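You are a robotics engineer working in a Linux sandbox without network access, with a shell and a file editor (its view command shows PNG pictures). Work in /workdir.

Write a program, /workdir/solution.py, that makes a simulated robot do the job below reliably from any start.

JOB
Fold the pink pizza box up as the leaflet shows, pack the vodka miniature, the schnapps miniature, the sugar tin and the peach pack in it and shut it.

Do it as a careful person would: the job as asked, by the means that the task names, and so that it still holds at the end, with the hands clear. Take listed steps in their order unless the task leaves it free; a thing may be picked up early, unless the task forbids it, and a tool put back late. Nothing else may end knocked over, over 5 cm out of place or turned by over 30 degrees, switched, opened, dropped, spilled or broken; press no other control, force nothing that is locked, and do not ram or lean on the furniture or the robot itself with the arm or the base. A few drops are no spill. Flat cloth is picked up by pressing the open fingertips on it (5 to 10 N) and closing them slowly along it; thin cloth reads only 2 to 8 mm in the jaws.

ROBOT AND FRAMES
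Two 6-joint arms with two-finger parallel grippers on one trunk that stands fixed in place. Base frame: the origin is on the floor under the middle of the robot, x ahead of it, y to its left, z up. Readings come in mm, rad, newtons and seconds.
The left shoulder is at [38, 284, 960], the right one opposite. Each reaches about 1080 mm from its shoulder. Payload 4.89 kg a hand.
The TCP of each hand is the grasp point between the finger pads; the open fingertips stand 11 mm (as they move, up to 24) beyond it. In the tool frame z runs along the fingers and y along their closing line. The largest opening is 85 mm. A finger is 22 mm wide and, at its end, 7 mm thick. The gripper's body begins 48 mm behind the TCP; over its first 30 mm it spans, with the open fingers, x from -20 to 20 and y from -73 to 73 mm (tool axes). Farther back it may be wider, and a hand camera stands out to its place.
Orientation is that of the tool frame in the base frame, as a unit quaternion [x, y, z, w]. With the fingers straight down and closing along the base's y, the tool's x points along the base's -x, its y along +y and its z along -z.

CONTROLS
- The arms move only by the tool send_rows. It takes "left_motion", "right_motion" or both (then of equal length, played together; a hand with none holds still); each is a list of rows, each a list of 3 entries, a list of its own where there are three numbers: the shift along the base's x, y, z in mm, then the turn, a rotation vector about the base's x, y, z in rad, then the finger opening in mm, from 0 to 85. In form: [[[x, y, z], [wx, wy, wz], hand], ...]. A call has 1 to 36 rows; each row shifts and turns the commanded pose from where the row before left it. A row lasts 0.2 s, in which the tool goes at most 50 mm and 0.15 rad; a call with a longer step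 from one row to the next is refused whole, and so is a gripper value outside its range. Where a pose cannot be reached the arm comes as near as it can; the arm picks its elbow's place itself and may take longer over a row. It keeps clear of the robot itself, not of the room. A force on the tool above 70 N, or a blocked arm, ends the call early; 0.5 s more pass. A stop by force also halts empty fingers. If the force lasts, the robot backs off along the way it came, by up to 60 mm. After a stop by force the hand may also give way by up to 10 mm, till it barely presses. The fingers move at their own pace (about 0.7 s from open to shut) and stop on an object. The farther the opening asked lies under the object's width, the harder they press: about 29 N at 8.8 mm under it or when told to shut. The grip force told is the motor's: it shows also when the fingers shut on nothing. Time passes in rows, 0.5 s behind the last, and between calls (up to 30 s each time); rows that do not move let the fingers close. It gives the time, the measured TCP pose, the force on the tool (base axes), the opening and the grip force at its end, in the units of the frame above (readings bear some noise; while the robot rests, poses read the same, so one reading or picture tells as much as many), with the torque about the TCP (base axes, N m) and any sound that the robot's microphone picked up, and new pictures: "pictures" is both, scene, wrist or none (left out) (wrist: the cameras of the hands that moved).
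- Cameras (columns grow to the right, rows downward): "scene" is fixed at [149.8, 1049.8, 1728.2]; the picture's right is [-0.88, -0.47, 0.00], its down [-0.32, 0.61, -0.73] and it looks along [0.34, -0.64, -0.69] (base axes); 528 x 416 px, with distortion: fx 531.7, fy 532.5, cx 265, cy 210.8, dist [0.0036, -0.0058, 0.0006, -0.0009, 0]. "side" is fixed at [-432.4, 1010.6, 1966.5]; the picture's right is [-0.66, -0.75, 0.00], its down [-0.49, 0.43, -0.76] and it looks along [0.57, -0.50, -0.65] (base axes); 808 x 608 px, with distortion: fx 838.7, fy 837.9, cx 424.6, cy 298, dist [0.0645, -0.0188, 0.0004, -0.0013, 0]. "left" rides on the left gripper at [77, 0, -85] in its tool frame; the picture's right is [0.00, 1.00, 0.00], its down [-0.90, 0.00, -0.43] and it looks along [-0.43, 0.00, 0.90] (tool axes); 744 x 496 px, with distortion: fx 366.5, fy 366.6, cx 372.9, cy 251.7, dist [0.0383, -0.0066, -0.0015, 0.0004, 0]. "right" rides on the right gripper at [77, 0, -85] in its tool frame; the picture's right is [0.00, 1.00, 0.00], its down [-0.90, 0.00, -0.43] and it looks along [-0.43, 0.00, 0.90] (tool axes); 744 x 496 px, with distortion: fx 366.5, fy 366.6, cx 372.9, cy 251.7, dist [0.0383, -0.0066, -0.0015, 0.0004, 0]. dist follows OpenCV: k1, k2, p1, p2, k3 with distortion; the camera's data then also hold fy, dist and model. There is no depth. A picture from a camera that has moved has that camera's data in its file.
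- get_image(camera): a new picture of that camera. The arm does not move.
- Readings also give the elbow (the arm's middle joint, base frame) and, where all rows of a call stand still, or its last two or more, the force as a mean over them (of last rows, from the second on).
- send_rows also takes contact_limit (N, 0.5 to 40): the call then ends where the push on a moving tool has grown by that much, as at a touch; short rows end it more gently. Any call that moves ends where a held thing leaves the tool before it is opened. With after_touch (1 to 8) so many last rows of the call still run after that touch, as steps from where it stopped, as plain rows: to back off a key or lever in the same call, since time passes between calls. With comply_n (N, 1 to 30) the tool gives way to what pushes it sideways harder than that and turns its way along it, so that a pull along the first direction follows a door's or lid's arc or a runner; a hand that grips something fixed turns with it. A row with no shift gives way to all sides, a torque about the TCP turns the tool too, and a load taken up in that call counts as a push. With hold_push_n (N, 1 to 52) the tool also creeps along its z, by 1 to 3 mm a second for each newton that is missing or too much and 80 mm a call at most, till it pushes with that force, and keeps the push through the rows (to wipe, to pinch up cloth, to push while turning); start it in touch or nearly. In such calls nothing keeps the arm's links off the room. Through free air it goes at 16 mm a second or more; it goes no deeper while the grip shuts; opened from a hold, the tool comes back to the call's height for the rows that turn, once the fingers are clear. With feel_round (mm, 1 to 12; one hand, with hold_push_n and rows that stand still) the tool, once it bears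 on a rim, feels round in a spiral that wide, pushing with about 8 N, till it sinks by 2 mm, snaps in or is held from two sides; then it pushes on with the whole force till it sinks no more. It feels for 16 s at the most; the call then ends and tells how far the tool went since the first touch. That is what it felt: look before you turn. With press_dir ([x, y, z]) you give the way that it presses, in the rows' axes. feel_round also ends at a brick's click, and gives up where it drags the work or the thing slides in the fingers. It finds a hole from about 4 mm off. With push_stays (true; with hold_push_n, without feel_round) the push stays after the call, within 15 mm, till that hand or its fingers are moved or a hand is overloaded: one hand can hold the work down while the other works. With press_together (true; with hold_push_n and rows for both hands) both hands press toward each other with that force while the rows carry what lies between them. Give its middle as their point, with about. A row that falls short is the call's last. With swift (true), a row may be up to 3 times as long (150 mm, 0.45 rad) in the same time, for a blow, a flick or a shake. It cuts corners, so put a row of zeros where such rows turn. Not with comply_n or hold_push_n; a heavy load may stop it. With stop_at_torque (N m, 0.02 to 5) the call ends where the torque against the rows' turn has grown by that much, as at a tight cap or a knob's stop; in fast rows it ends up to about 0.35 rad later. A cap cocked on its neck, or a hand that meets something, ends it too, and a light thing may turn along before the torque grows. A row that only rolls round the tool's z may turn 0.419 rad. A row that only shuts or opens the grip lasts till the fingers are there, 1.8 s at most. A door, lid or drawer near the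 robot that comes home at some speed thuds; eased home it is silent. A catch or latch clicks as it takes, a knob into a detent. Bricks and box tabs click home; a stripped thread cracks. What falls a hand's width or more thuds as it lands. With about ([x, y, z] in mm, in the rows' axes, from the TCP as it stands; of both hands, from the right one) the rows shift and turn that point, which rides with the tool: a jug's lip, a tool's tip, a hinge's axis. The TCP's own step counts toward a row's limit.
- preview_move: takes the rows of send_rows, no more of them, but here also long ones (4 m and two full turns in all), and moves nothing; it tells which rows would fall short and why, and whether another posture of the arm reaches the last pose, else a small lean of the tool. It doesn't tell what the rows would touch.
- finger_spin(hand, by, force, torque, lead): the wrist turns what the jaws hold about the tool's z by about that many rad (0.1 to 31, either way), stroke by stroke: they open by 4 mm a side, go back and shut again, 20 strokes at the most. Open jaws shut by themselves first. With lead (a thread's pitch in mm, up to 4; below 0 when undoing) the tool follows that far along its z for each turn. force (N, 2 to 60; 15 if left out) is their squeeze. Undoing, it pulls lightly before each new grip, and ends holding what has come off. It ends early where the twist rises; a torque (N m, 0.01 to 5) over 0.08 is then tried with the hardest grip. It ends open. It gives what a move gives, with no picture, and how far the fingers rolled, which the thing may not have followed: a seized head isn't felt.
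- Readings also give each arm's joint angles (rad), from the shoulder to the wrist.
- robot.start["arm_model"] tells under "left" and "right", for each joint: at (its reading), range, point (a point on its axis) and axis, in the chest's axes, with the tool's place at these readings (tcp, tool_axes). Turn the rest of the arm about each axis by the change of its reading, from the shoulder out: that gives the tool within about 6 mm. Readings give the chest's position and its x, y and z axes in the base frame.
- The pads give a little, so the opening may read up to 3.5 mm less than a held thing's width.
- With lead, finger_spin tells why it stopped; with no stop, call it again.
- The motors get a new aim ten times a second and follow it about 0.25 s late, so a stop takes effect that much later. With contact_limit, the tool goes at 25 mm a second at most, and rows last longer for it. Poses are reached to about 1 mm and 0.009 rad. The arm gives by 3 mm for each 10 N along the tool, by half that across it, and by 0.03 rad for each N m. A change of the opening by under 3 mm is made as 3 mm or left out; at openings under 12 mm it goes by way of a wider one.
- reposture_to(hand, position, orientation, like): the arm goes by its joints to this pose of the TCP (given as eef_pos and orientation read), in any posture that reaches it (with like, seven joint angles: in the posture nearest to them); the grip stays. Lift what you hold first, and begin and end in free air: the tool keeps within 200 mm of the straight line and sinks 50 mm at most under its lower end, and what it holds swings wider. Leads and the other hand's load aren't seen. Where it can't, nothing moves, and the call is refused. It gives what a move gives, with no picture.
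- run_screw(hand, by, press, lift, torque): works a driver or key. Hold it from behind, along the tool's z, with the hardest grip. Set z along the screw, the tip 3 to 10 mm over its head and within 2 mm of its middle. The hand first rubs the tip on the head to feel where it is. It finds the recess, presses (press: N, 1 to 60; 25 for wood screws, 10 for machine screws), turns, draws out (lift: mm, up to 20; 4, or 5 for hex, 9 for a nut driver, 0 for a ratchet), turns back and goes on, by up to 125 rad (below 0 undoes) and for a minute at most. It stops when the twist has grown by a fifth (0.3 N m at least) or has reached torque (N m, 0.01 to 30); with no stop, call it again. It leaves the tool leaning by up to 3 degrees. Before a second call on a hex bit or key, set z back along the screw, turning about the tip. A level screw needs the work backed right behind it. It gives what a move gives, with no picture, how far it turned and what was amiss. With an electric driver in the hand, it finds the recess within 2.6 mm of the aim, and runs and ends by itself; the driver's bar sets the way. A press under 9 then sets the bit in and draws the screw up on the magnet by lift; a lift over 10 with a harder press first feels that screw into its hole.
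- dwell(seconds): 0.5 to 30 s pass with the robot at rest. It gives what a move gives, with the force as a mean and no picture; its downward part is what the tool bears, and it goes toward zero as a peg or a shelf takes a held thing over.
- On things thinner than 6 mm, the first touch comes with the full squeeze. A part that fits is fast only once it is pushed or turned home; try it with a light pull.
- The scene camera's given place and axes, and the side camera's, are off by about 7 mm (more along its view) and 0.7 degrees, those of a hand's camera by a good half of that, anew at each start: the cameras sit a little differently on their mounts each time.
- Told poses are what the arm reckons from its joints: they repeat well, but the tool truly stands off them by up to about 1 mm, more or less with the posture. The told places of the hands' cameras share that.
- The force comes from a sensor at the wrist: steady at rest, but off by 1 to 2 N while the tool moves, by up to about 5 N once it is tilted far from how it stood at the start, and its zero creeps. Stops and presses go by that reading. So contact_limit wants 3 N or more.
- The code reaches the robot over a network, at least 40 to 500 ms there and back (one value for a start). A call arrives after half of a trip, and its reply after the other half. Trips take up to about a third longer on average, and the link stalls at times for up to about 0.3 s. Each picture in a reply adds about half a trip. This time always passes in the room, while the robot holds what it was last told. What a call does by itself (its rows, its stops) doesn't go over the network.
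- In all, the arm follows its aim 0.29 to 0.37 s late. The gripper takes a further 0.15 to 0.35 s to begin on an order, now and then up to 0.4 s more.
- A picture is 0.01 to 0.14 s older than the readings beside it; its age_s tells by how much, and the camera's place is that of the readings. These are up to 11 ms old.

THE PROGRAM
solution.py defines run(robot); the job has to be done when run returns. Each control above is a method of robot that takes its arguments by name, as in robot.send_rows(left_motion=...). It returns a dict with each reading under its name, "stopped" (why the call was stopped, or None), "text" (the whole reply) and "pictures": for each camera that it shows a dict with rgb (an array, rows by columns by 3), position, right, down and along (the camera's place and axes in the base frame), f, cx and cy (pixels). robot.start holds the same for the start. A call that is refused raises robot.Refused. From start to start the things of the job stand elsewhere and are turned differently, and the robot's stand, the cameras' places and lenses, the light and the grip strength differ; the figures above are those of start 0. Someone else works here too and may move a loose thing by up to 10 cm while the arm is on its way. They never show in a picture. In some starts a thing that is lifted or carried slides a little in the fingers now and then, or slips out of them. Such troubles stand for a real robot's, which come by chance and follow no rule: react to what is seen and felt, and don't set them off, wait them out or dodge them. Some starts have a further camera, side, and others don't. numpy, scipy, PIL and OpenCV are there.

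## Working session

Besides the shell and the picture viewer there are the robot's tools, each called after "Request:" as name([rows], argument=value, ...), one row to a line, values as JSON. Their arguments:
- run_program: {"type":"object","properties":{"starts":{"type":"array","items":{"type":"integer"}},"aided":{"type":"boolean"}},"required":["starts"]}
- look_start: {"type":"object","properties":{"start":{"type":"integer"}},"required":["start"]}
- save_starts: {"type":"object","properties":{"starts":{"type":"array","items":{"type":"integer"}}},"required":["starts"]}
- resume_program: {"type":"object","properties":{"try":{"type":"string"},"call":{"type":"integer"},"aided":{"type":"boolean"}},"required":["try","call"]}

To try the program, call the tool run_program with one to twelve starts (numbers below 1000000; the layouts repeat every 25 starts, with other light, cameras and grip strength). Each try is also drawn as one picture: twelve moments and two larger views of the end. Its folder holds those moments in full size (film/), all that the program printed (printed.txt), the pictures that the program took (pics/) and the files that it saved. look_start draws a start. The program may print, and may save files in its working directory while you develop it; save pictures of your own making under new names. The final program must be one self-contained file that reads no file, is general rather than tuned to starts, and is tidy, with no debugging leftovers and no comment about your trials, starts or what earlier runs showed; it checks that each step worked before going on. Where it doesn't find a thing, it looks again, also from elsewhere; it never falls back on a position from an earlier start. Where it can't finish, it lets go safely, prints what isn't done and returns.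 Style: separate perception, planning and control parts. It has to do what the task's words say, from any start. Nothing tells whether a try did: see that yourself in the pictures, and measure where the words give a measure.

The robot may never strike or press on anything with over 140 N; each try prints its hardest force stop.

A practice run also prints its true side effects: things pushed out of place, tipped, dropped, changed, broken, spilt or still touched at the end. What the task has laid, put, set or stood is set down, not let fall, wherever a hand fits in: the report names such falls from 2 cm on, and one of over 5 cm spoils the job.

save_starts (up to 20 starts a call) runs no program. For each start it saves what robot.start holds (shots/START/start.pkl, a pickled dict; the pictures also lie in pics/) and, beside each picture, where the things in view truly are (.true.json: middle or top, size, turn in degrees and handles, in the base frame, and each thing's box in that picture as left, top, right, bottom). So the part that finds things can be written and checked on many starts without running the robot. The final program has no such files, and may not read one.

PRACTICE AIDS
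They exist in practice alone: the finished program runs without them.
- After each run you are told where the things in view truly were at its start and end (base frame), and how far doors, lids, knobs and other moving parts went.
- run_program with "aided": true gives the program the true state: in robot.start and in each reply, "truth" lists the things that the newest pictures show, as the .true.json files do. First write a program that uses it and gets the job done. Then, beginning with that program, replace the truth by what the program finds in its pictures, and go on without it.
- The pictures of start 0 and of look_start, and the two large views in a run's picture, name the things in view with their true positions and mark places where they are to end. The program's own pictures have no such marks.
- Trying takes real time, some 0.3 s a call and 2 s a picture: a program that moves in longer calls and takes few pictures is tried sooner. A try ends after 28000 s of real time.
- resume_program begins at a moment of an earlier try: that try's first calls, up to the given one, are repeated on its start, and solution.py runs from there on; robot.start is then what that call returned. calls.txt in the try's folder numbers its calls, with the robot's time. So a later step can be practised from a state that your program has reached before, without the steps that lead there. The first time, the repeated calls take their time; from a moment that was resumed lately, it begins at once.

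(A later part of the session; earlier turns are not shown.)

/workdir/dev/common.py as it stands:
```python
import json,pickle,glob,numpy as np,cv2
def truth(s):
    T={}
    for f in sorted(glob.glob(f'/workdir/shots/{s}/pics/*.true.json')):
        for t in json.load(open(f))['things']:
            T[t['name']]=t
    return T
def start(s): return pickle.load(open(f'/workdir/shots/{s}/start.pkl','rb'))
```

View /workdir/dev/m.png

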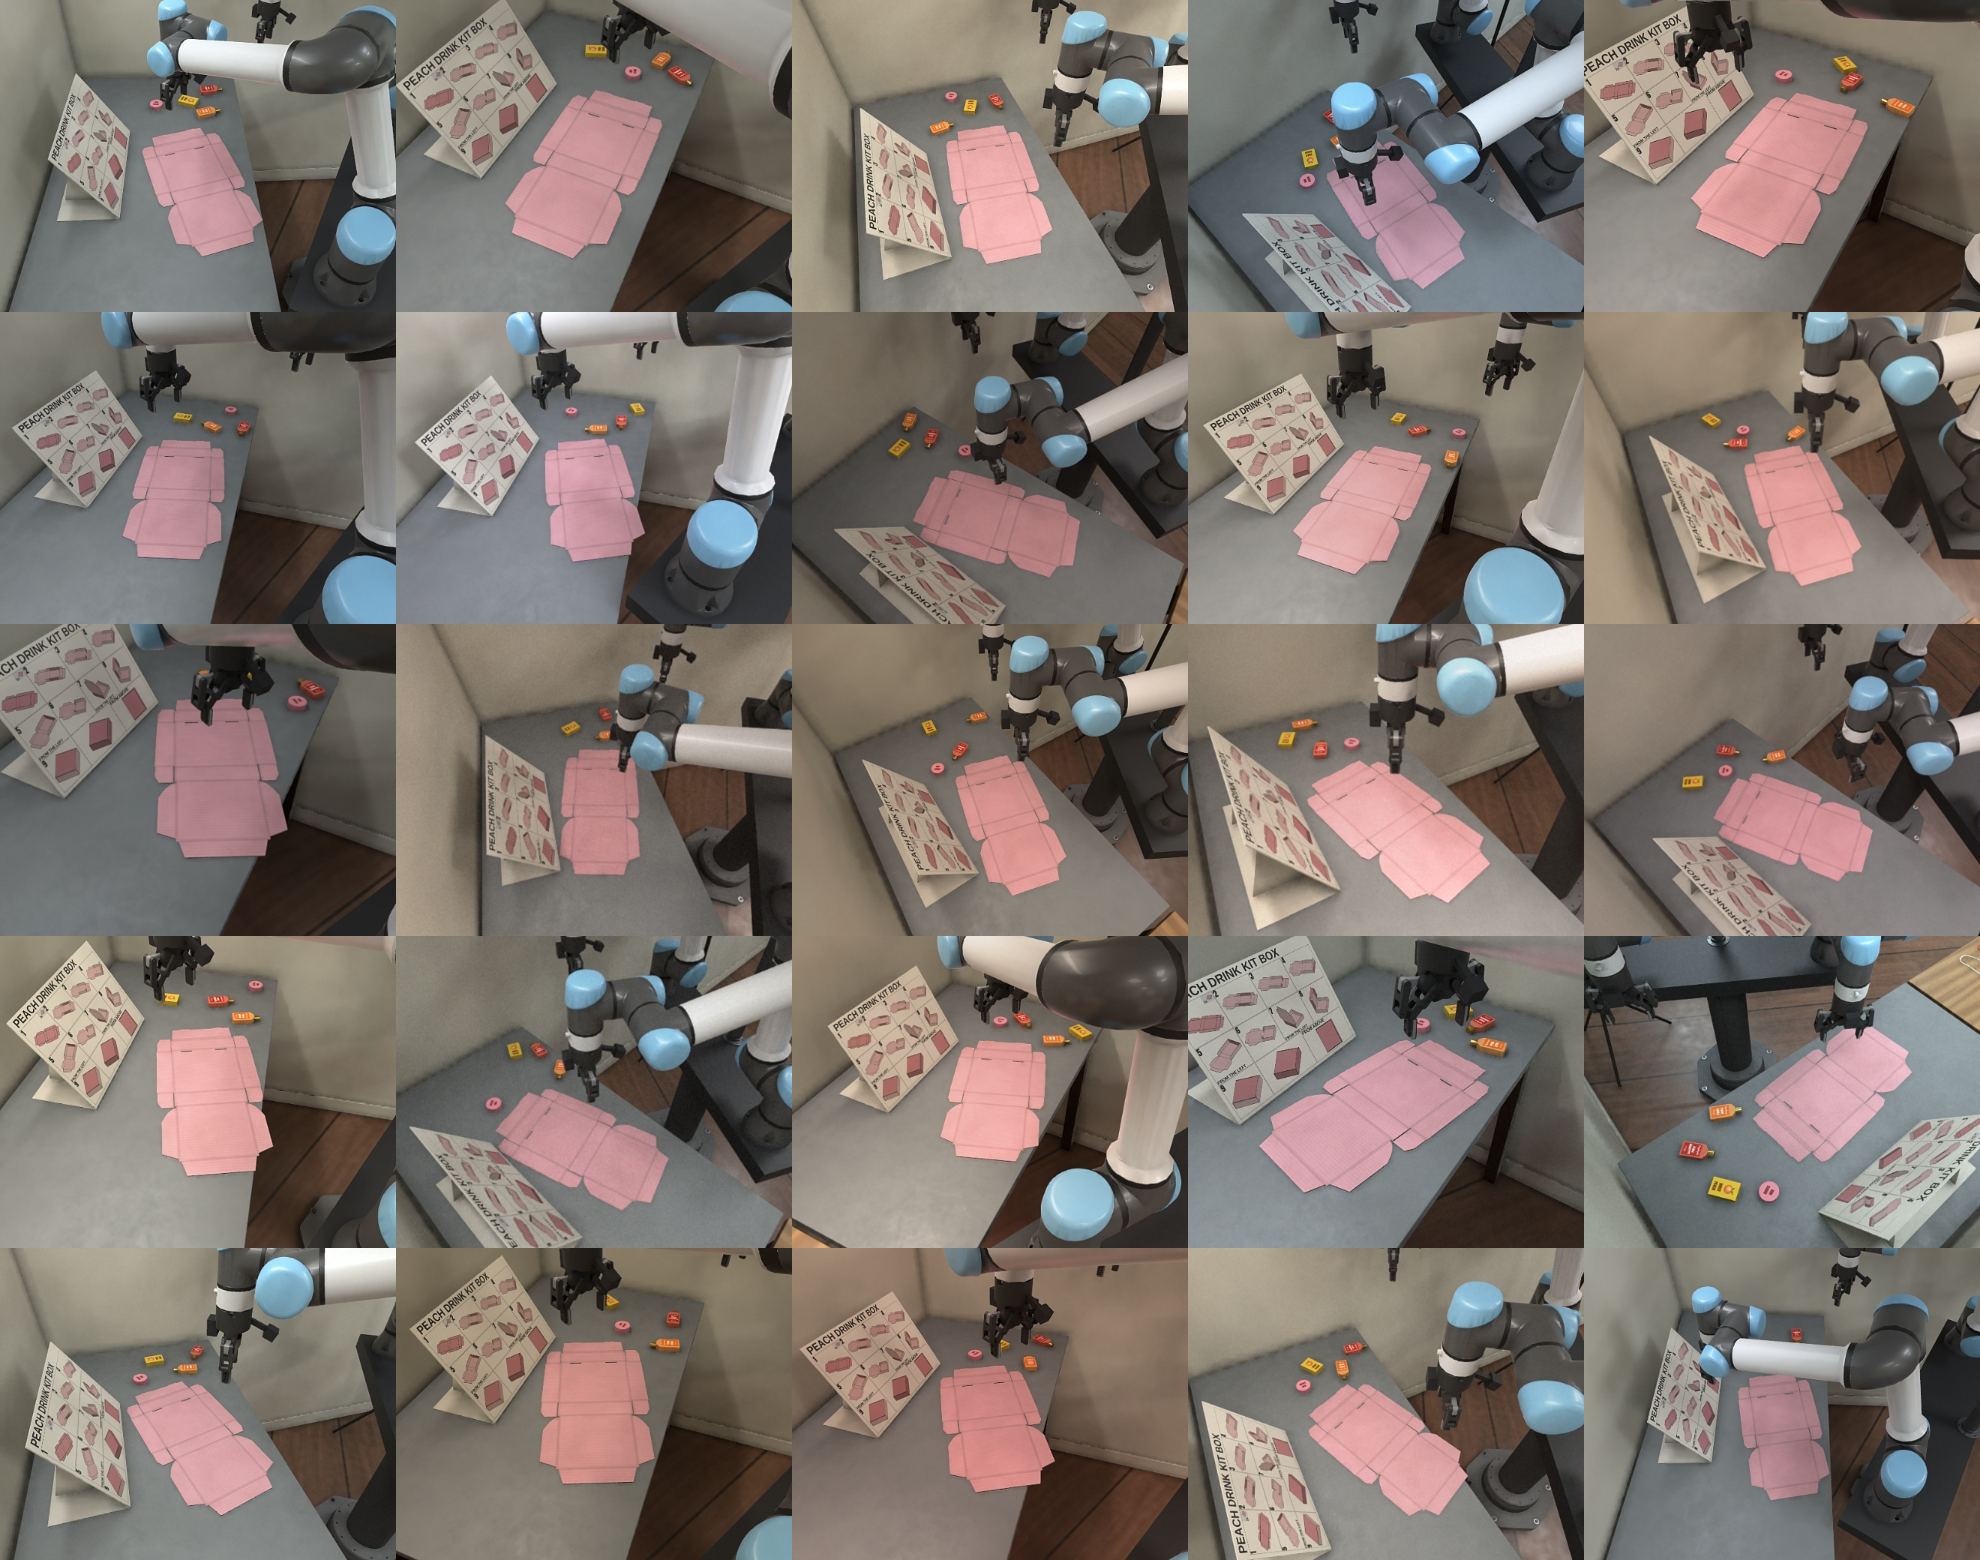

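```bash
cd /workdir/dev; python3 -c "
from common import *
from collections import defaultdict
np.set_printoptions(precision=1,suppress=True)
A=defaultdict(list)
for s in range(25):
    T=truth(s); b=T['pink pizza box']; c=np.array(b['centre']); 
    p=np.array(T['pink pizza box right side']['centre'])-np.array(T['pink pizza box left side']['centre']) if 'pink pizza box right side' in T and 'pink pizza box left side' in T else None
    a=np.arctan2(p[1],p[0]) if p is not None else np.radians(b['yaw'])
    R=np.array([[np.cos(a),-np.sin(a),0],[np.sin(a),np.cos(a),0],[0,0,1]])
    for n,t in T.items():
        if 'moves' in t:
            A[n].append(np.r_[(np.array(t['centre'])-c)@R,(np.array(t['pivot'])-c)@R,np.array(t['axis'])@R,(np.array(t.get('handles',[c])[0])-c)@R,t['shut_open']])
        if n=='leaflet': print(s,'leaflet in box frame',(np.array(t['centre'])-c)@R,t['yaw']-b['yaw'])
for n,v in A.items(): print(n,len(v),np.mean(v,0))
"

```

```text
0 leaflet in box frame [316.8 -81.2 132. ] -106.0
3 leaflet in box frame [282.9 200.5 132. ] -74.0
4 leaflet in box frame [314.9  77.1 132. ] -94.0
6 leaflet in box frame [336.1 -67.2 132. ] -110.0
9 leaflet in box frame [307.3  99.2 132. ] -75.0
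13 leaflet in box frame [293.2 -56.1 132. ] -102.0
16 leaflet in box frame [289.2   0.9 132. ] -105.0
21 leaflet in box frame [287.  -64.2 132. ] -110.0
24 leaflet in box frame [335.9 -38.9 132. ] -98.0
pink pizza box front wall 15 [   0.1 -116.4    0.     0.2  -91.8    0.    -1.    -0.     0.     0.
    0.     0.    90.     0. ]
pink pizza box right side 23 [126.1   0.1   0.  101.4   0.1   0.    0.   -1.    0.    0.    0.    0.
  90.    0. ]
pink pizza box wall top 10 [   0.1 -144.3    0.     0.3 -140.7    0.    -1.    -0.     0.     0.
    0.     0.    90.     0. ]
pink pizza box right front ear 7 [ 126.2 -117.2    0.   126.9  -88.1    0.    -1.    -0.     0.   121.9
 -140.     0.    90.     0. ]
pink pizza box inner wall 6 [   0.5 -171.6    0.     0.4 -147.4    0.    -1.    -0.     0.     0.2
 -187.7    0.    90.     0. ]
pink pizza box back wall 25 [ -0.2 116.4   0.   -0.2  91.6   0.    1.    0.    0.    0.    0.    0.
  90.    0. ]
pink pizza box left side 22 [-126.2   -0.     0.  -101.6   -0.1    0.    -0.     1.     0.     0.
    0.     0.    90.     0. ]
pink pizza box right back ear 25 [125.8 115.8   0.  126.7  88.2   0.    1.    0.    0.  121.6 136.8   0.
  90.    0. ]
pink pizza box left front ear 15 [-126.  -117.6    0.  -126.8  -88.4    0.    -1.    -0.     0.  -116.1
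 -140.5    0.    90.     0. ]
pink pizza box left back ear 22 [-126.2  115.6    0.  -126.8   88.2    0.     1.     0.     0.  -116.4
  136.6    0.    90.     0. ]
pink pizza box left lid wing 18 [-116.2  230.4    0.   -97.   227.2    0.    -0.     1.     0.  -130.
  241.8    0.    90.     0. ]
pink pizza box lid 21 [ -0.3 227.2   0.   -0.2 140.6   0.    1.    0.    0.    0.    0.    0.
  90.    0. ]
pink pizza box lid flap 14 [ -0.3 333.7   0.   -0.2 313.6   0.    1.    0.    0.   -0.2 346.7   0.
  90.    0. ]
pink pizza box right lid wing 18 [115.9 230.6   0.   96.8 227.4   0.    0.   -1.    0.  129.7 241.9   0.
  90.    0. ]
```

Request:
look_start(start=18)

```text
time_s: 0.0
left_eef_pos: [585.0, 251.1, 1043.1]
left_orientation: [0.0, 1.0, 0.0, 0.0]
left_force: [0.0, 0.0, 0.0]
left_ft_torque: [0.0, 0.0, 0.0]
left_grip_width: 85.2
left_finger_force: 0.2
left_joint angles: [0.066, 0.131, 0.0, 1.689, 1.819, 1.571, 0.065]
left_elbow: [115.1, 409.1, 1381.0]
right_eef_pos: [575.0, -203.5, 1059.4]
right_orientation: [0.0, 1.0, 0.0, 0.0]
right_force: [0.0, 0.0, 0.0]
right_ft_torque: [0.0, 0.0, 0.0]
right_grip_width: 85.2
right_finger_force: 0.1
right_joint angles: [0.157, 0.138, 0.0, 1.637, 1.775, 1.571, 0.157]
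right_elbow: [117.0, -404.1, 1381.0]
chest position: [-0.0, -0.2, 960.0]
chest axes: [[1.0, 0.0, 0.0], [0.0, 1.0, 0.0], [0.0, 0.0, 1.0]]
pictures: runs/003_start18/pics/000_scene.png, runs/003_start18/pics/000_right.png, runs/003_start18/pics/000_left.png, runs/003_start18/pics/000_side.png
```

```bash
cd /workdir/dev; cat > lib0.py <<'E'
import numpy as np, cv2, json, pickle
from scipy.spatial.transform import Rotation as Rot, Slerp
np.set_printoptions(precision=1, suppress=True, linewidth=200)
def unit(v):
    v=np.asarray(v,float); return v/np.linalg.norm(v)
CAM_P=np.array([77.,0,-85]); CAM_R=np.array([[0,1,0],[-0.9028,0,-0.43],[-0.43,0,0.9028]]).T
def tool_for_cam(pos,along,down):
    a=unit(along); d=unit(np.array(down)-a*np.dot(a,down)); r=np.cross(d,a)
    R=np.c_[r,d,a]@CAM_R.T
    R=Rot.from_matrix(R).as_matrix()
    return np.array(pos)-R@CAM_P,R
class Rig:
    def __init__(s,robot):
        s.r=robot; s.last=robot.start; s.T={}
        s.sync(); s.g={h:float(np.clip(s.last[h+'_grip_width'],0,85)) for h in('left','right')}
        s.note(robot.start)
    def note(s,o):
        s.last=o
        t=o.get('truth')
        if t:
            if isinstance(t,dict): t=t.get('things',t)
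            for x in t: s.T[x['name']]=x
    def sync(s):
        s.p={h:np.array(s.last[h+'_eef_pos'],float) for h in('left','right')}
        s.R={h:Rot.from_quat(s.last[h+'_orientation']).as_matrix() for h in('left','right')}
    def rows(s,h,p,R,g,step,turn):
        d=p-s.p[h]; w=Rot.from_matrix(R@s.R[h].T).as_rotvec()
        n=max(1,int(np.ceil(np.linalg.norm(d)/step)),int(np.ceil(np.linalg.norm(w)/turn)))
        s.p[h]=p.copy(); s.R[h]=R.copy(); s.g[h]=g
        return [[list(map(float,d/n)),list(map(float,w/n)),float(g)]]*n
    def go(s,h,p=None,R=None,g=None,step=45,turn=0.14,**kw):
        p=s.p[h] if p is None else np.array(p,float); R=s.R[h] if R is None else R; g=s.g[h] if g is None else g
        rows=s.rows(h,p,R,g,step,turn)
        for i in range(0,len(rows),36):
            o=s.r.send_rows(**{h+'_motion':rows[i:i+36]},**kw); s.note(o)
            if o['stopped']: print('STOP',o['stopped']); s.sync(); break
        print('go',h,p,'->',o[h+'_eef_pos'],o[h+'_force'],o['time_s'])
        return o
E
cat lib0.py > ../solution.py; cat >> ../solution.py <<'E'
def run(robot):
    g=Rig(robot)
    print(type(robot.start['truth']), [m for m in dir(robot) if not m.startswith('_')])
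    b=g.T['pink pizza box']; c=np.array(b['centre']); a=np.radians(b['yaw'])
    B=Rot.from_euler('z',a).as_matrix()
    L=g.T['leaflet']; lc=np.array(L['centre']); la=np.radians(L['yaw']+90); f=np.array([np.cos(la),np.sin(la),0]); s=np.array([-f[1],f[0],0])
    n=-f*np.cos(np.radians(27))+np.array([0,0,np.sin(np.radians(27))]); up=np.cross(s,n)*-1
    up=up*np.sign(up[2])
    mid=lc-f*25
    for dist,u,v in((260,0,0),(160,105,55),(160,-105,55),(160,-105,-40),(160,105,-40)):
        p,R=tool_for_cam(mid+n*dist+s*u+up*v,-n,up)
        o=g.go('left',p,R,pictures='wrist'); print(o['text'])
    p,R=tool_for_cam(c+B@[0,0,300],[0,0,-1],B[:,0])
    g.go('left',p,R,pictures='both')
    for y in(-110,0,110,220,290):
        p,R=tool_for_cam(c+B@[30,y,280],[0,0,-1],B[:,0])
        g.go('left',p,R,pictures='wrist')
    for x,y in((-80,280),(-80,130),(-80,-130),(110,-130),(15,-130),(110,130),(110,280)):
        p,R=tool_for_cam(c+B@[x,y,150],[0,0,-1],B[:,0])
        g.go('left',p,R,pictures='wrist')
    json.dump(g.T,open('truth.json','w'))
E
```

```text
(no output)
```

Request:
run_program(starts=[4], aided=true)

```text
start 4: the program ran to its end; ended at 41 s after 18 calls; force stops 0; side effects: none; picture: runs/004_start4/film.png
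truly, at the start (base frame, mm): pink pizza box middle [688.0, 213.0, 741.0], turned 34.0 degrees; vodka miniature middle [664.0, -105.0, 750.0], turned -68.0 degrees; pink pizza box inside top [687.0, 214.0, 743.0], turned 34.0 degrees; schnapps miniature middle [828.0, -61.0, 750.0], turned 24.0 degrees; sugar tin middle [963.0, 99.0, 750.0], turned 118.0 degrees; peach pack middle [924.0, -113.0, 750.0], turned 81.0 degrees; pink pizza box right back ear middle [727.0, 379.0, 741.0], turned to 0.0 degrees (shut 90.0, open 0.0); pink pizza box right lid wing middle [655.0, 469.0, 741.0], turned to 0.0 degrees (shut 90.0, open 0.0); leaflet middle [906.0, 453.0, 873.0], turned -60.0 degrees; pink pizza box back wall middle [622.0, 309.0, 741.0], turned to -0.0 degrees (shut 90.0, open 0.0); pink pizza box lid middle [560.0, 401.0, 741.0], turned to 0.0 degrees (shut 90.0, open 0.0); pink pizza box right side middle [792.0, 283.0, 741.0], turned to 0.0 degrees (shut 90.0, open 0.0); pink pizza box lid flap middle [501.0, 489.0, 741.0], turned to 0.0 degrees (shut 90.0, open 0.0); pink pizza box left lid wing middle [462.0, 339.0, 741.0], turned to 0.0 degrees (shut 90.0, open 0.0); pink pizza box left back ear middle [518.0, 238.0, 741.0], turned to 0.0 degrees (shut 90.0, open 0.0); pink pizza box right front ear middle [858.0, 186.0, 741.0], turned to -0.0 degrees (shut 90.0, open 0.0)
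truly, at the end (base frame, mm): pink pizza box middle [688.0, 213.0, 741.0], turned 34.0 degrees; vodka miniature middle [664.0, -105.0, 750.0], turned -68.0 degrees; pink pizza box inside top [687.0, 214.0, 743.0], turned 34.0 degrees; schnapps miniature middle [828.0, -61.0, 750.0], turned 24.0 degrees; sugar tin middle [963.0, 99.0, 750.0], turned 118.0 degrees; peach pack middle [924.0, -113.0, 750.0], turned 81.0 degrees; pink pizza box right lid wing middle [655.0, 469.0, 741.0], turned to 0.0 degrees (shut 90.0, open 0.0); pink pizza box lid middle [560.0, 401.0, 741.0], turned to 0.0 degrees (shut 90.0, open 0.0); pink pizza box lid flap middle [501.0, 489.0, 741.0], turned to 0.0 degrees (shut 90.0, open 0.0); pink pizza box right back ear middle [727.0, 379.0, 741.0], turned to 0.0 degrees (shut 90.0, open 0.0); pink pizza box back wall middle [622.0, 309.0, 741.0], turned to -0.0 degrees (shut 90.0, open 0.0); pink pizza box left lid wing middle [462.0, 339.0, 741.0], turned to 0.0 degrees (shut 90.0, open 0.0); leaflet middle [906.0, 453.0, 873.0], turned -60.0 degrees; pink pizza box right side middle [792.0, 283.0, 741.0], turned to 0.0 degrees (shut 90.0, open 0.0); pink pizza box left back ear middle [518.0, 238.0, 741.0], turned to 0.0 degrees (shut 90.0, open 0.0); pink pizza box left side middle [583.0, 142.0, 741.0], turned to 0.0 degrees (shut 90.0, open 0.0)
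truly, parts that move: pink pizza box right back ear turns from 90 (shut) to 0 (open) degrees: 0 at the start, 0 to 0 on the way, 0 at the end; pink pizza box right lid wing turns from 90 (shut) to 0 (open) degrees: 0 at the start, 0 to 0 on the way, 0 at the end; pink pizza box back wall turns from 90 (shut) to 0 (open) degrees: -0 at the start, -0 to -0 on the way, -0 at the end; pink pizza box lid turns from 90 (shut) to 0 (open) degrees: 0 at the start, 0 to 0 on the way, 0 at the end; pink pizza box right side turns from 90 (shut) to 0 (open) degrees: 0 at the start, 0 to 0 on the way, 0 at the end; pink pizza box lid flap turns from 90 (shut) to 0 (open) degrees: 0 at the start, 0 to 0 on the way, 0 at the end; pink pizza box left lid wing turns from 90 (shut) to 0 (open) degrees: 0 at the start, 0 to 0 on the way, 0 at the end; pink pizza box left back ear turns from 90 (shut) to 0 (open) degrees: 0 at the start, 0 to 0 on the way, 0 at the end
-0.5]
left_ft_torque: [-0.07, -0.12, -0.07]
left_grip_width: 85.1
left_finger_force: 0.1
left_joint angles: [0.049, 0.815, 0.0, 1.361, 2.747, 1.904, 0.473]
left_elbow: [369.0, 397.9, 1251.0]
right_eef_pos: [630.6, -177.3, 1078.8]
right_orientation: [0.0, 1.0, 0.0, 0.0]
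right_force: [-0.2, 0.2, 0.2]
right_ft_torque: [-0.02, -0.02, 0.01]
right_grip_width: 85.1
right_finger_force: 0.1
right_joint angles: [0.185, 0.278, 0.0, 1.415, 1.693, 1.571, 0.185]
right_elbow: [173.1, -391.9, 1368.9]
left joints allow a turn about the tool's z of: [3.491, -2.443]
chest position: [0.0, 0.1, 960.1]
chest axes: [[1.0, 0.0, 0.0], [0.0, 1.0, -0.0001], [0.0, 0.0001, 1.0]]
go left [790.4 507.5 889.5] -> [791.2, 506.6, 888.8] [-0.2, 1.1, -0.8] 11.8
time_s: 11.8
left_eef_pos: [791.2, 506.6, 888.8]
left_orientation: [-0.245, 0.915, 0.083, 0.309]
left_force: [-0.2, 1.1, -0.8]
left_ft_torque: [-0.07, -0.08, -0.06]
left_grip_width: 85.1
left_finger_force: 0.0
left_joint angles: [-0.246, 0.606, 0.0, 1.787, 3.025, 1.738, 0.223]
left_elbow: [296.2, 472.1, 1310.1]
right_eef_pos: [630.5, -176.8, 1078.9]
right_orientation: [0.0, 1.0, 0.0, -0.001]
right_force: [0.1, -0.1, -0.2]
right_ft_torque: [0.02, 0.01, 0.02]
right_grip_width: 85.1
right_finger_force: 0.0
right_joint angles: [0.185, 0.278, 0.0, 1.415, 1.691, 1.571, 0.185]
right_elbow: [173.1, -391.9, 1368.9]
left joints allow a turn about the tool's z of: [3.142, -2.793]
chest position: [0.0, 0.0, 960.1]
chest axes: [[1.0, 0.0, 0.0], [0.0, 1.0, 0.0], [0.0, 0.0, 1.0]]
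go left [715.3 231.4 931.1] -> [715.2, 231.6, 930.4] [-0.6, -0.5, 0.7] 15.2
go left [801.7 157.  911.1] -> [801.1, 156.9, 910.8] [-1.4, -0.6, 0.6] 16.9
go left [740.2 248.2 911.1] -> [739.9, 248.7, 910.4] [-0.8, -1.4, 0.7] 18.6
go left [678.7 339.4 911.1] -> [678.7, 339.8, 910.5] [-1.3, -1.0, 0.4] 20.3
go left [617.2 430.6 911.1] -> [617.9, 429.6, 910.3] [-1.2, -0.1, 0.1] 22.7
go left [578.  488.6 911.1] -> [578.2, 487.4, 911.2] [-1.1, -0.9, -0.2] 24.0
go left [492.4 418.8 781.1] -> [492.4, 418.6, 780.9] [-1.5, -0.3, -0.1] 26.6
go left [576.3 294.5 781.1] -> [576.3, 295.3, 781.0] [-1.3, -0.1, 0.6] 29.2
go left [721.7  78.9 781.1] -> [720.8, 79.0, 780.9] [-1.5, -0.3, 0.3] 31.4
go left [879.2 185.2 781.1] -> [873.7, 183.2, 780.7] [-1.5, -0.9, 0.1] 33.7
go left [800.5 132.  781.1] -> [795.0, 128.7, 780.8] [-1.0, 0.1, 0.5] 36.2
go left [733.8 400.7 781.1] -> [728.4, 398.1, 781.5] [-1.0, -0.4, 0.1] 38.6
go left [650.  525.1 781.1] -> [644.7, 521.8, 781.2] [-0.8, -0.4, -0.1] 40.3
```

```bash
cd /workdir/runs/004_start4; ls . pics film; cat calls.txt; grep -n "STOP\|^go\|class" printed.txt; head -30 printed.txt
```

```text
.:
calls.txt
film
film.png
pics
printed.txt
solution.py
truth.json

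film:
00_0s.png
01_7s.png
02_7s.png
03_12s.png
04_15s.png
05_20s.png
06_20s.png
07_27s.png
08_34s.png
09_40s.png
10_40s.png
11_41s.png

pics:
000_left.json
000_left.png
000_right.json
000_right.png
000_scene.json
000_scene.png
000_side.json
000_side.png
001_left.json
001_left.png
002_left.json
002_left.png
003_left.json
003_left.png
005_left.json
005_left.png
006_left.json
006_left.png
008_left.json
008_left.png
008_scene.json
008_scene.png
009_left.json
009_left.png
010_left.json
010_left.png
011_left.json
011_left.png
013_left.json
013_left.png
014_left.json
014_left.png
015_left.json
015_left.png
017_left.json
017_left.png
018_left.json
018_left.png
019_left.json
019_left.png
021_left.json
021_left.png
022_left.json
022_left.png
023_left.json
023_left.png
1 2.0 s send_rows
2 3.8 s send_rows
3 6.6 s send_rows
4 9.0 s send_rows
5 11.8 s send_rows
6 15.2 s send_rows
7 16.9 s send_rows
8 18.6 s send_rows
9 20.3 s send_rows
10 22.7 s send_rows
11 24.0 s send_rows
12 26.6 s send_rows
13 29.2 s send_rows
14 31.4 s send_rows
15 33.7 s send_rows
16 36.2 s send_rows
17 38.6 s send_rows
18 40.3 s send_rows
1:<class 'list'> ['Refused', 'start']
2:go left [781.5 381.1 970.5] -> [781.6, 380.9, 970.6] [-0.2, 0.8, 0.6] 2.0
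23:go left [827.7 529.1 974.1] -> [828.5, 529.1, 974.5] [0.1, 0.5, -0.9] 3.8
44:go left [932.7 347.2 974.1] -> [932.5, 348.3, 973.9] [0.0, 0.9, 0.1] 6.6
65:go left [895.4 325.6 889.5] -> [895.4, 325.4, 889.6] [-0.9, 0.8, -0.5] 9.0
86:go left [790.4 507.5 889.5] -> [791.2, 506.6, 888.8] [-0.2, 1.1, -0.8] 11.8
107:go left [715.3 231.4 931.1] -> [715.2, 231.6, 930.4] [-0.6, -0.5, 0.7] 15.2
108:go left [801.7 157.  911.1] -> [801.1, 156.9, 910.8] [-1.4, -0.6, 0.6] 16.9
109:go left [740.2 248.2 911.1] -> [739.9, 248.7, 910.4] [-0.8, -1.4, 0.7] 18.6
110:go left [678.7 339.4 911.1] -> [678.7, 339.8, 910.5] [-1.3, -1.0, 0.4] 20.3
111:go left [617.2 430.6 911.1] -> [617.9, 429.6, 910.3] [-1.2, -0.1, 0.1] 22.7
112:go left [578.  488.6 911.1] -> [578.2, 487.4, 911.2] [-1.1, -0.9, -0.2] 24.0
113:go left [492.4 418.8 781.1] -> [492.4, 418.6, 780.9] [-1.5, -0.3, -0.1] 26.6
114:go left [576.3 294.5 781.1] -> [576.3, 295.3, 781.0] [-1.3, -0.1, 0.6] 29.2
115:go left [721.7  78.9 781.1] -> [720.8, 79.0, 780.9] [-1.5, -0.3, 0.3] 31.4
116:go left [879.2 185.2 781.1] -> [873.7, 183.2, 780.7] [-1.5, -0.9, 0.1] 33.7
117:go left [800.5 132.  781.1] -> [795.0, 128.7, 780.8] [-1.0, 0.1, 0.5] 36.2
118:go left [733.8 400.7 781.1] -> [728.4, 398.1, 781.5] [-1.0, -0.4, 0.1] 38.6
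119:go left [650.  525.1 781.1] -> [644.7, 521.8, 781.2] [-0.8, -0.4, -0.1] 40.3
<class 'list'> ['Refused', 'start']
go left [781.5 381.1 970.5] -> [781.6, 380.9, 970.6] [-0.2, 0.8, 0.6] 2.0
time_s: 2.0
left_eef_pos: [781.6, 380.9, 970.6]
left_orientation: [-0.246, 0.915, 0.082, 0.309]
left_force: [-0.2, 0.8, 0.6]
left_ft_torque: [-0.13, 0.04, -0.04]
left_grip_width: 85.1
left_finger_force: 0.0
left_joint angles: [-0.037, 0.468, 0.0, 1.738, 2.798, 1.859, 0.401]
left_elbow: [251.1, 419.7, 1339.0]
right_eef_pos: [630.4, -177.0, 1078.9]
right_orientation: [0.0, 1.0, 0.0, 0.0]
right_force: [-0.5, 0.0, 0.2]
right_ft_torque: [0.01, -0.06, 0.0]
right_grip_width: 85.1
right_finger_force: 0.0
right_joint angles: [0.185, 0.278, 0.0, 1.415, 1.691, 1.571, 0.185]
right_elbow: [173.1, -391.9, 1368.9]
left joints allow a turn about the tool's z of: [3.316, -2.618]
chest position: [-0.1, 0.0, 960.1]
chest axes: [[1.0, -0.0001, 0.0], [0.0001, 1.0, 0.0], [0.0, 0.0, 1.0]]
go left [827.7 529.1 974.1] -> [828.5, 529.1, 974.5] [0.1, 0.5, -0.9] 3.8
time_s: 3.8
left_eef_pos: [828.5, 529.1, 974.5]
left_orientation: [-0.245, 0.916, 0.082, 0.308]
left_force: [0.1, 0.5, -0.9]
left_ft_torque: [-0.01, -0.06, -0.04]
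left_grip_width: 85.1
left_finger_force: 0.0
```

View /workdir/runs/004_start4/film.png

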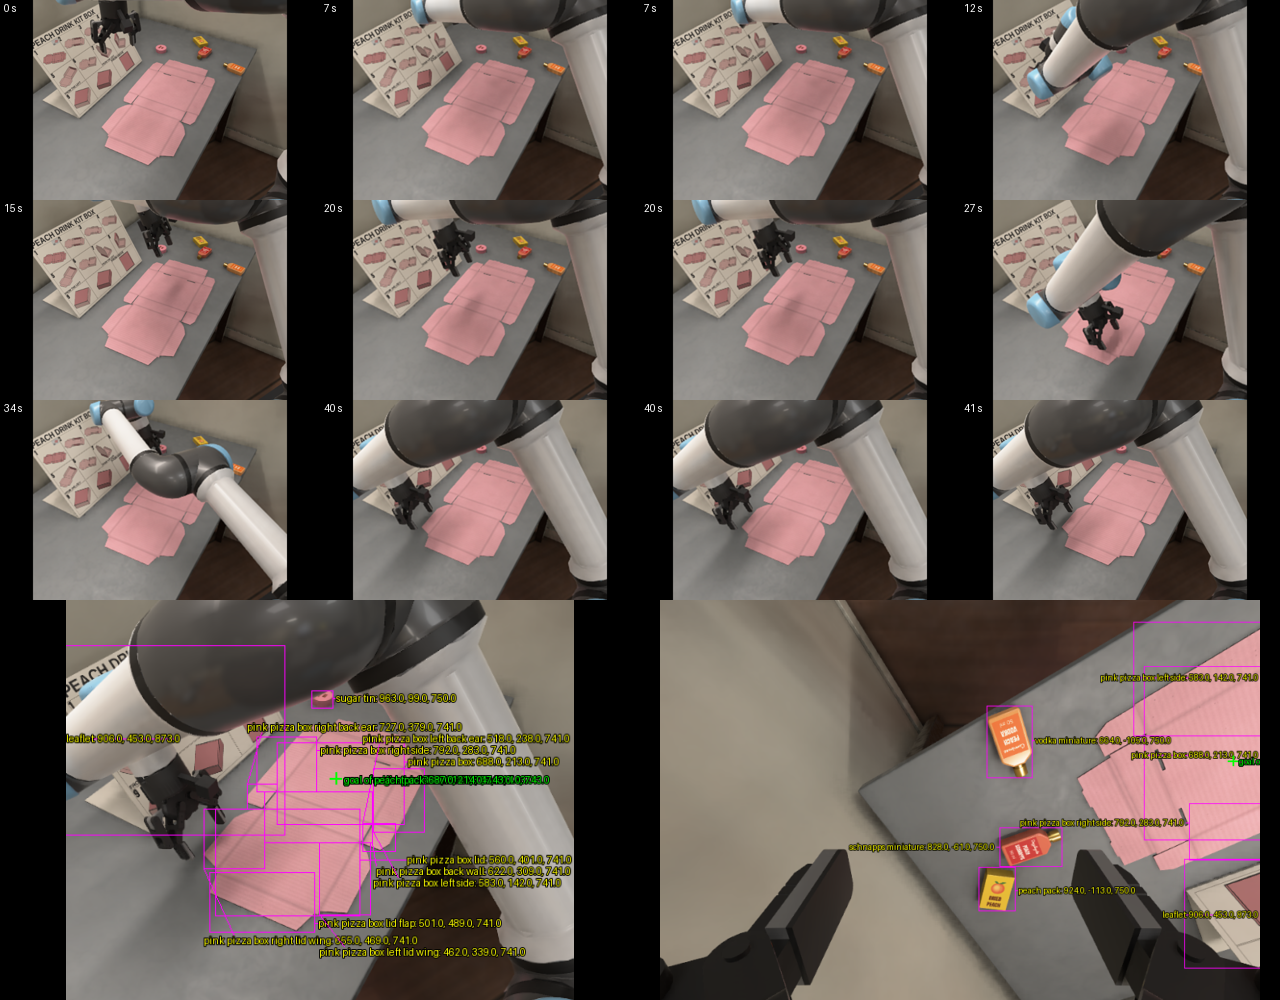

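```bash
cd /workdir/runs/004_start4/pics; python3 -c "
import cv2,numpy as np
r=lambda n: cv2.imread(f'{n:03d}_left.png')[::-1,::-1]
cv2.imwrite('/workdir/dev/m.png',cv2.resize(r(1),None,fx=2,fy=2,interpolation=cv2.INTER_CUBIC))
M=np.vstack([np.hstack([r(2),r(3)]),np.hstack([r(6),r(5)])])
cv2.imwrite('/workdir/dev/m2.png',cv2.resize(M,None,fx=1.3,fy=1.3,interpolation=cv2.INTER_CUBIC))
"
```

```text
(no output)
```

View /workdir/dev/m.png

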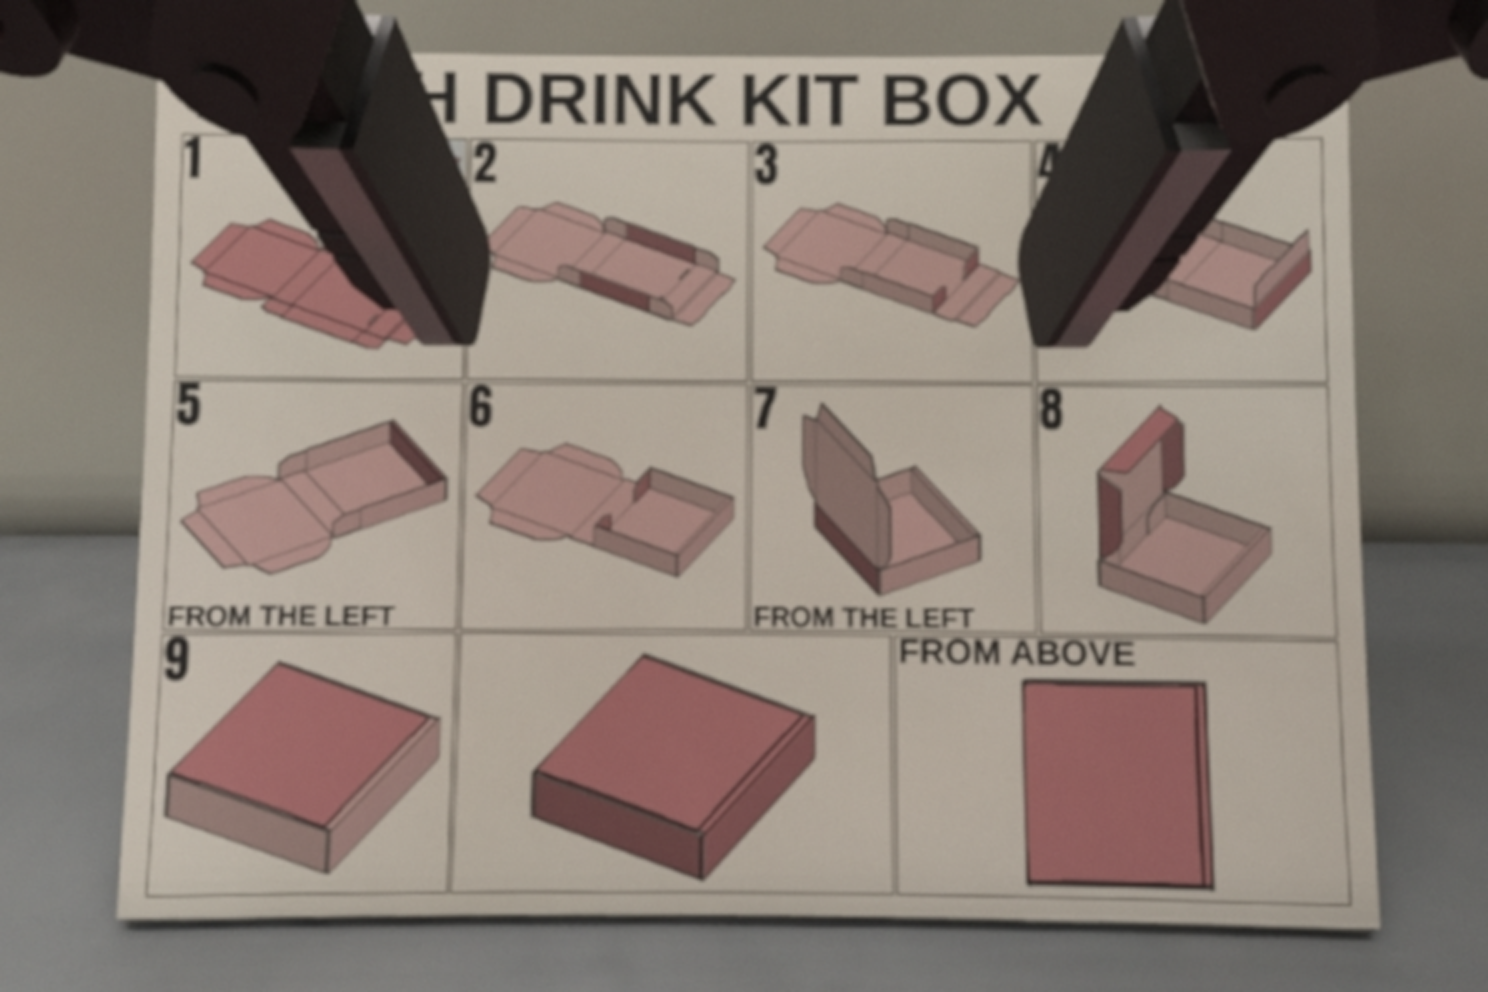

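View /workdir/dev/m2.png

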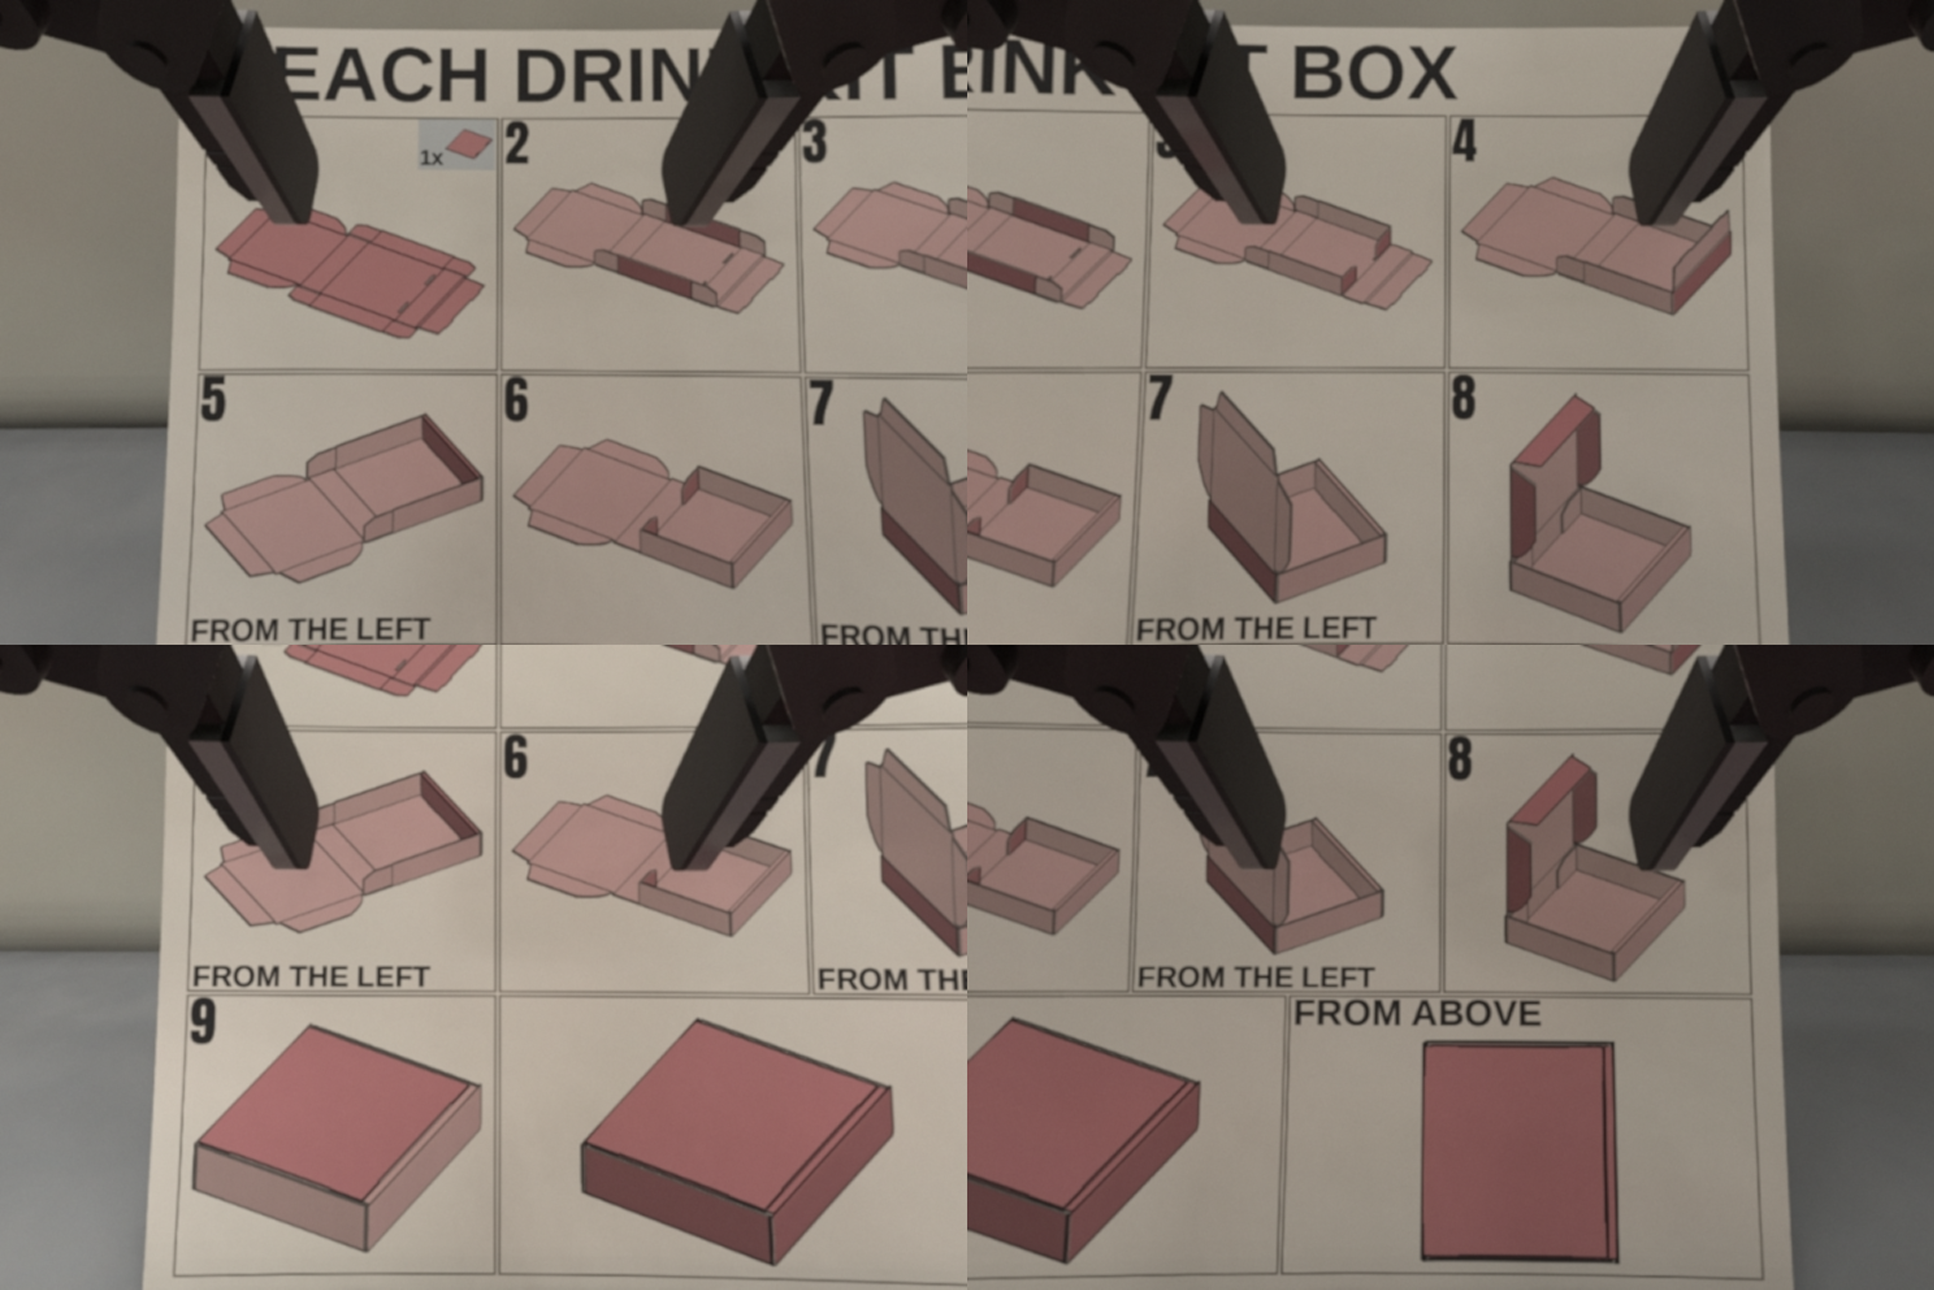

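```bash
cd /workdir/dev; cat >> common.py <<'E'
def loadpic(path):
    c=json.load(open(path[:-4]+'.json')); c={k:(np.array(v,float) if isinstance(v,list) else v) for k,v in c.items()}
    c['rgb']=cv2.imread(path)[:,:,::-1].copy(); return c
def proj(c,P):
    P=np.asarray(P,float); d=P-c['position']; z=d@c['along']; x=d@c['right']/z; y=d@c['down']/z
    k1,k2,p1,p2,k3=c['dist']; r=x*x+y*y; f=1+k1*r+k2*r*r
    return np.stack([c['f']*(x*f+2*p1*x*y+p2*(r+2*x*x))+c['cx'],c['fy']*(y*f+p1*(r+2*y*y)+2*p2*x*y)+c['cy']],-1)
def Rz(a): return np.array([[np.cos(a),-np.sin(a),0],[np.sin(a),np.cos(a),0],[0,0,1]])
E
python3 -c "
from common import *
c=np.array([688,213,743.]); B=Rz(np.radians(34))
def ortho(n,x0,x1,y0,y1,k,gr=10):
    p=loadpic(f'/workdir/runs/004_start4/pics/{n:03d}_left.png')
    X,Y=np.meshgrid(np.arange(x0,x1,1/k),np.arange(y0,y1,1/k),indexing='ij')
    uv=proj(p,c+np.stack([X,Y,0*X],-1)@B.T).astype('f4')
    im=cv2.remap(p['rgb'],uv[...,0],uv[...,1],cv2.INTER_CUBIC)
    for x in range(x0,x1,gr): cv2.line(im,(0,int((x-x0)*k)),(12,int((x-x0)*k)),(255,255,0),1); cv2.putText(im,str(x),(14,int((x-x0)*k)+4),0,0.4,(255,255,0))
    for y in range(y0,y1,2*gr): cv2.line(im,(int((y-y0)*k),0),(int((y-y0)*k),12),(255,255,0),1); cv2.putText(im,str(y),(int((y-y0)*k)-10,25),0,0.4,(255,255,0))
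    return im
cv2.imwrite('m.png',ortho(11,-170,170,-220,380,3)[:,:,::-1])
ims=[cv2.imread(f'/workdir/runs/004_start4/pics/{n:03d}_left.png') for n in (15,17,18,21)]
cv2.imwrite('m2.png',np.vstack([np.hstack(ims[:2]),np.hstack(ims[2:])]))
"
```

```text
(no output)
```

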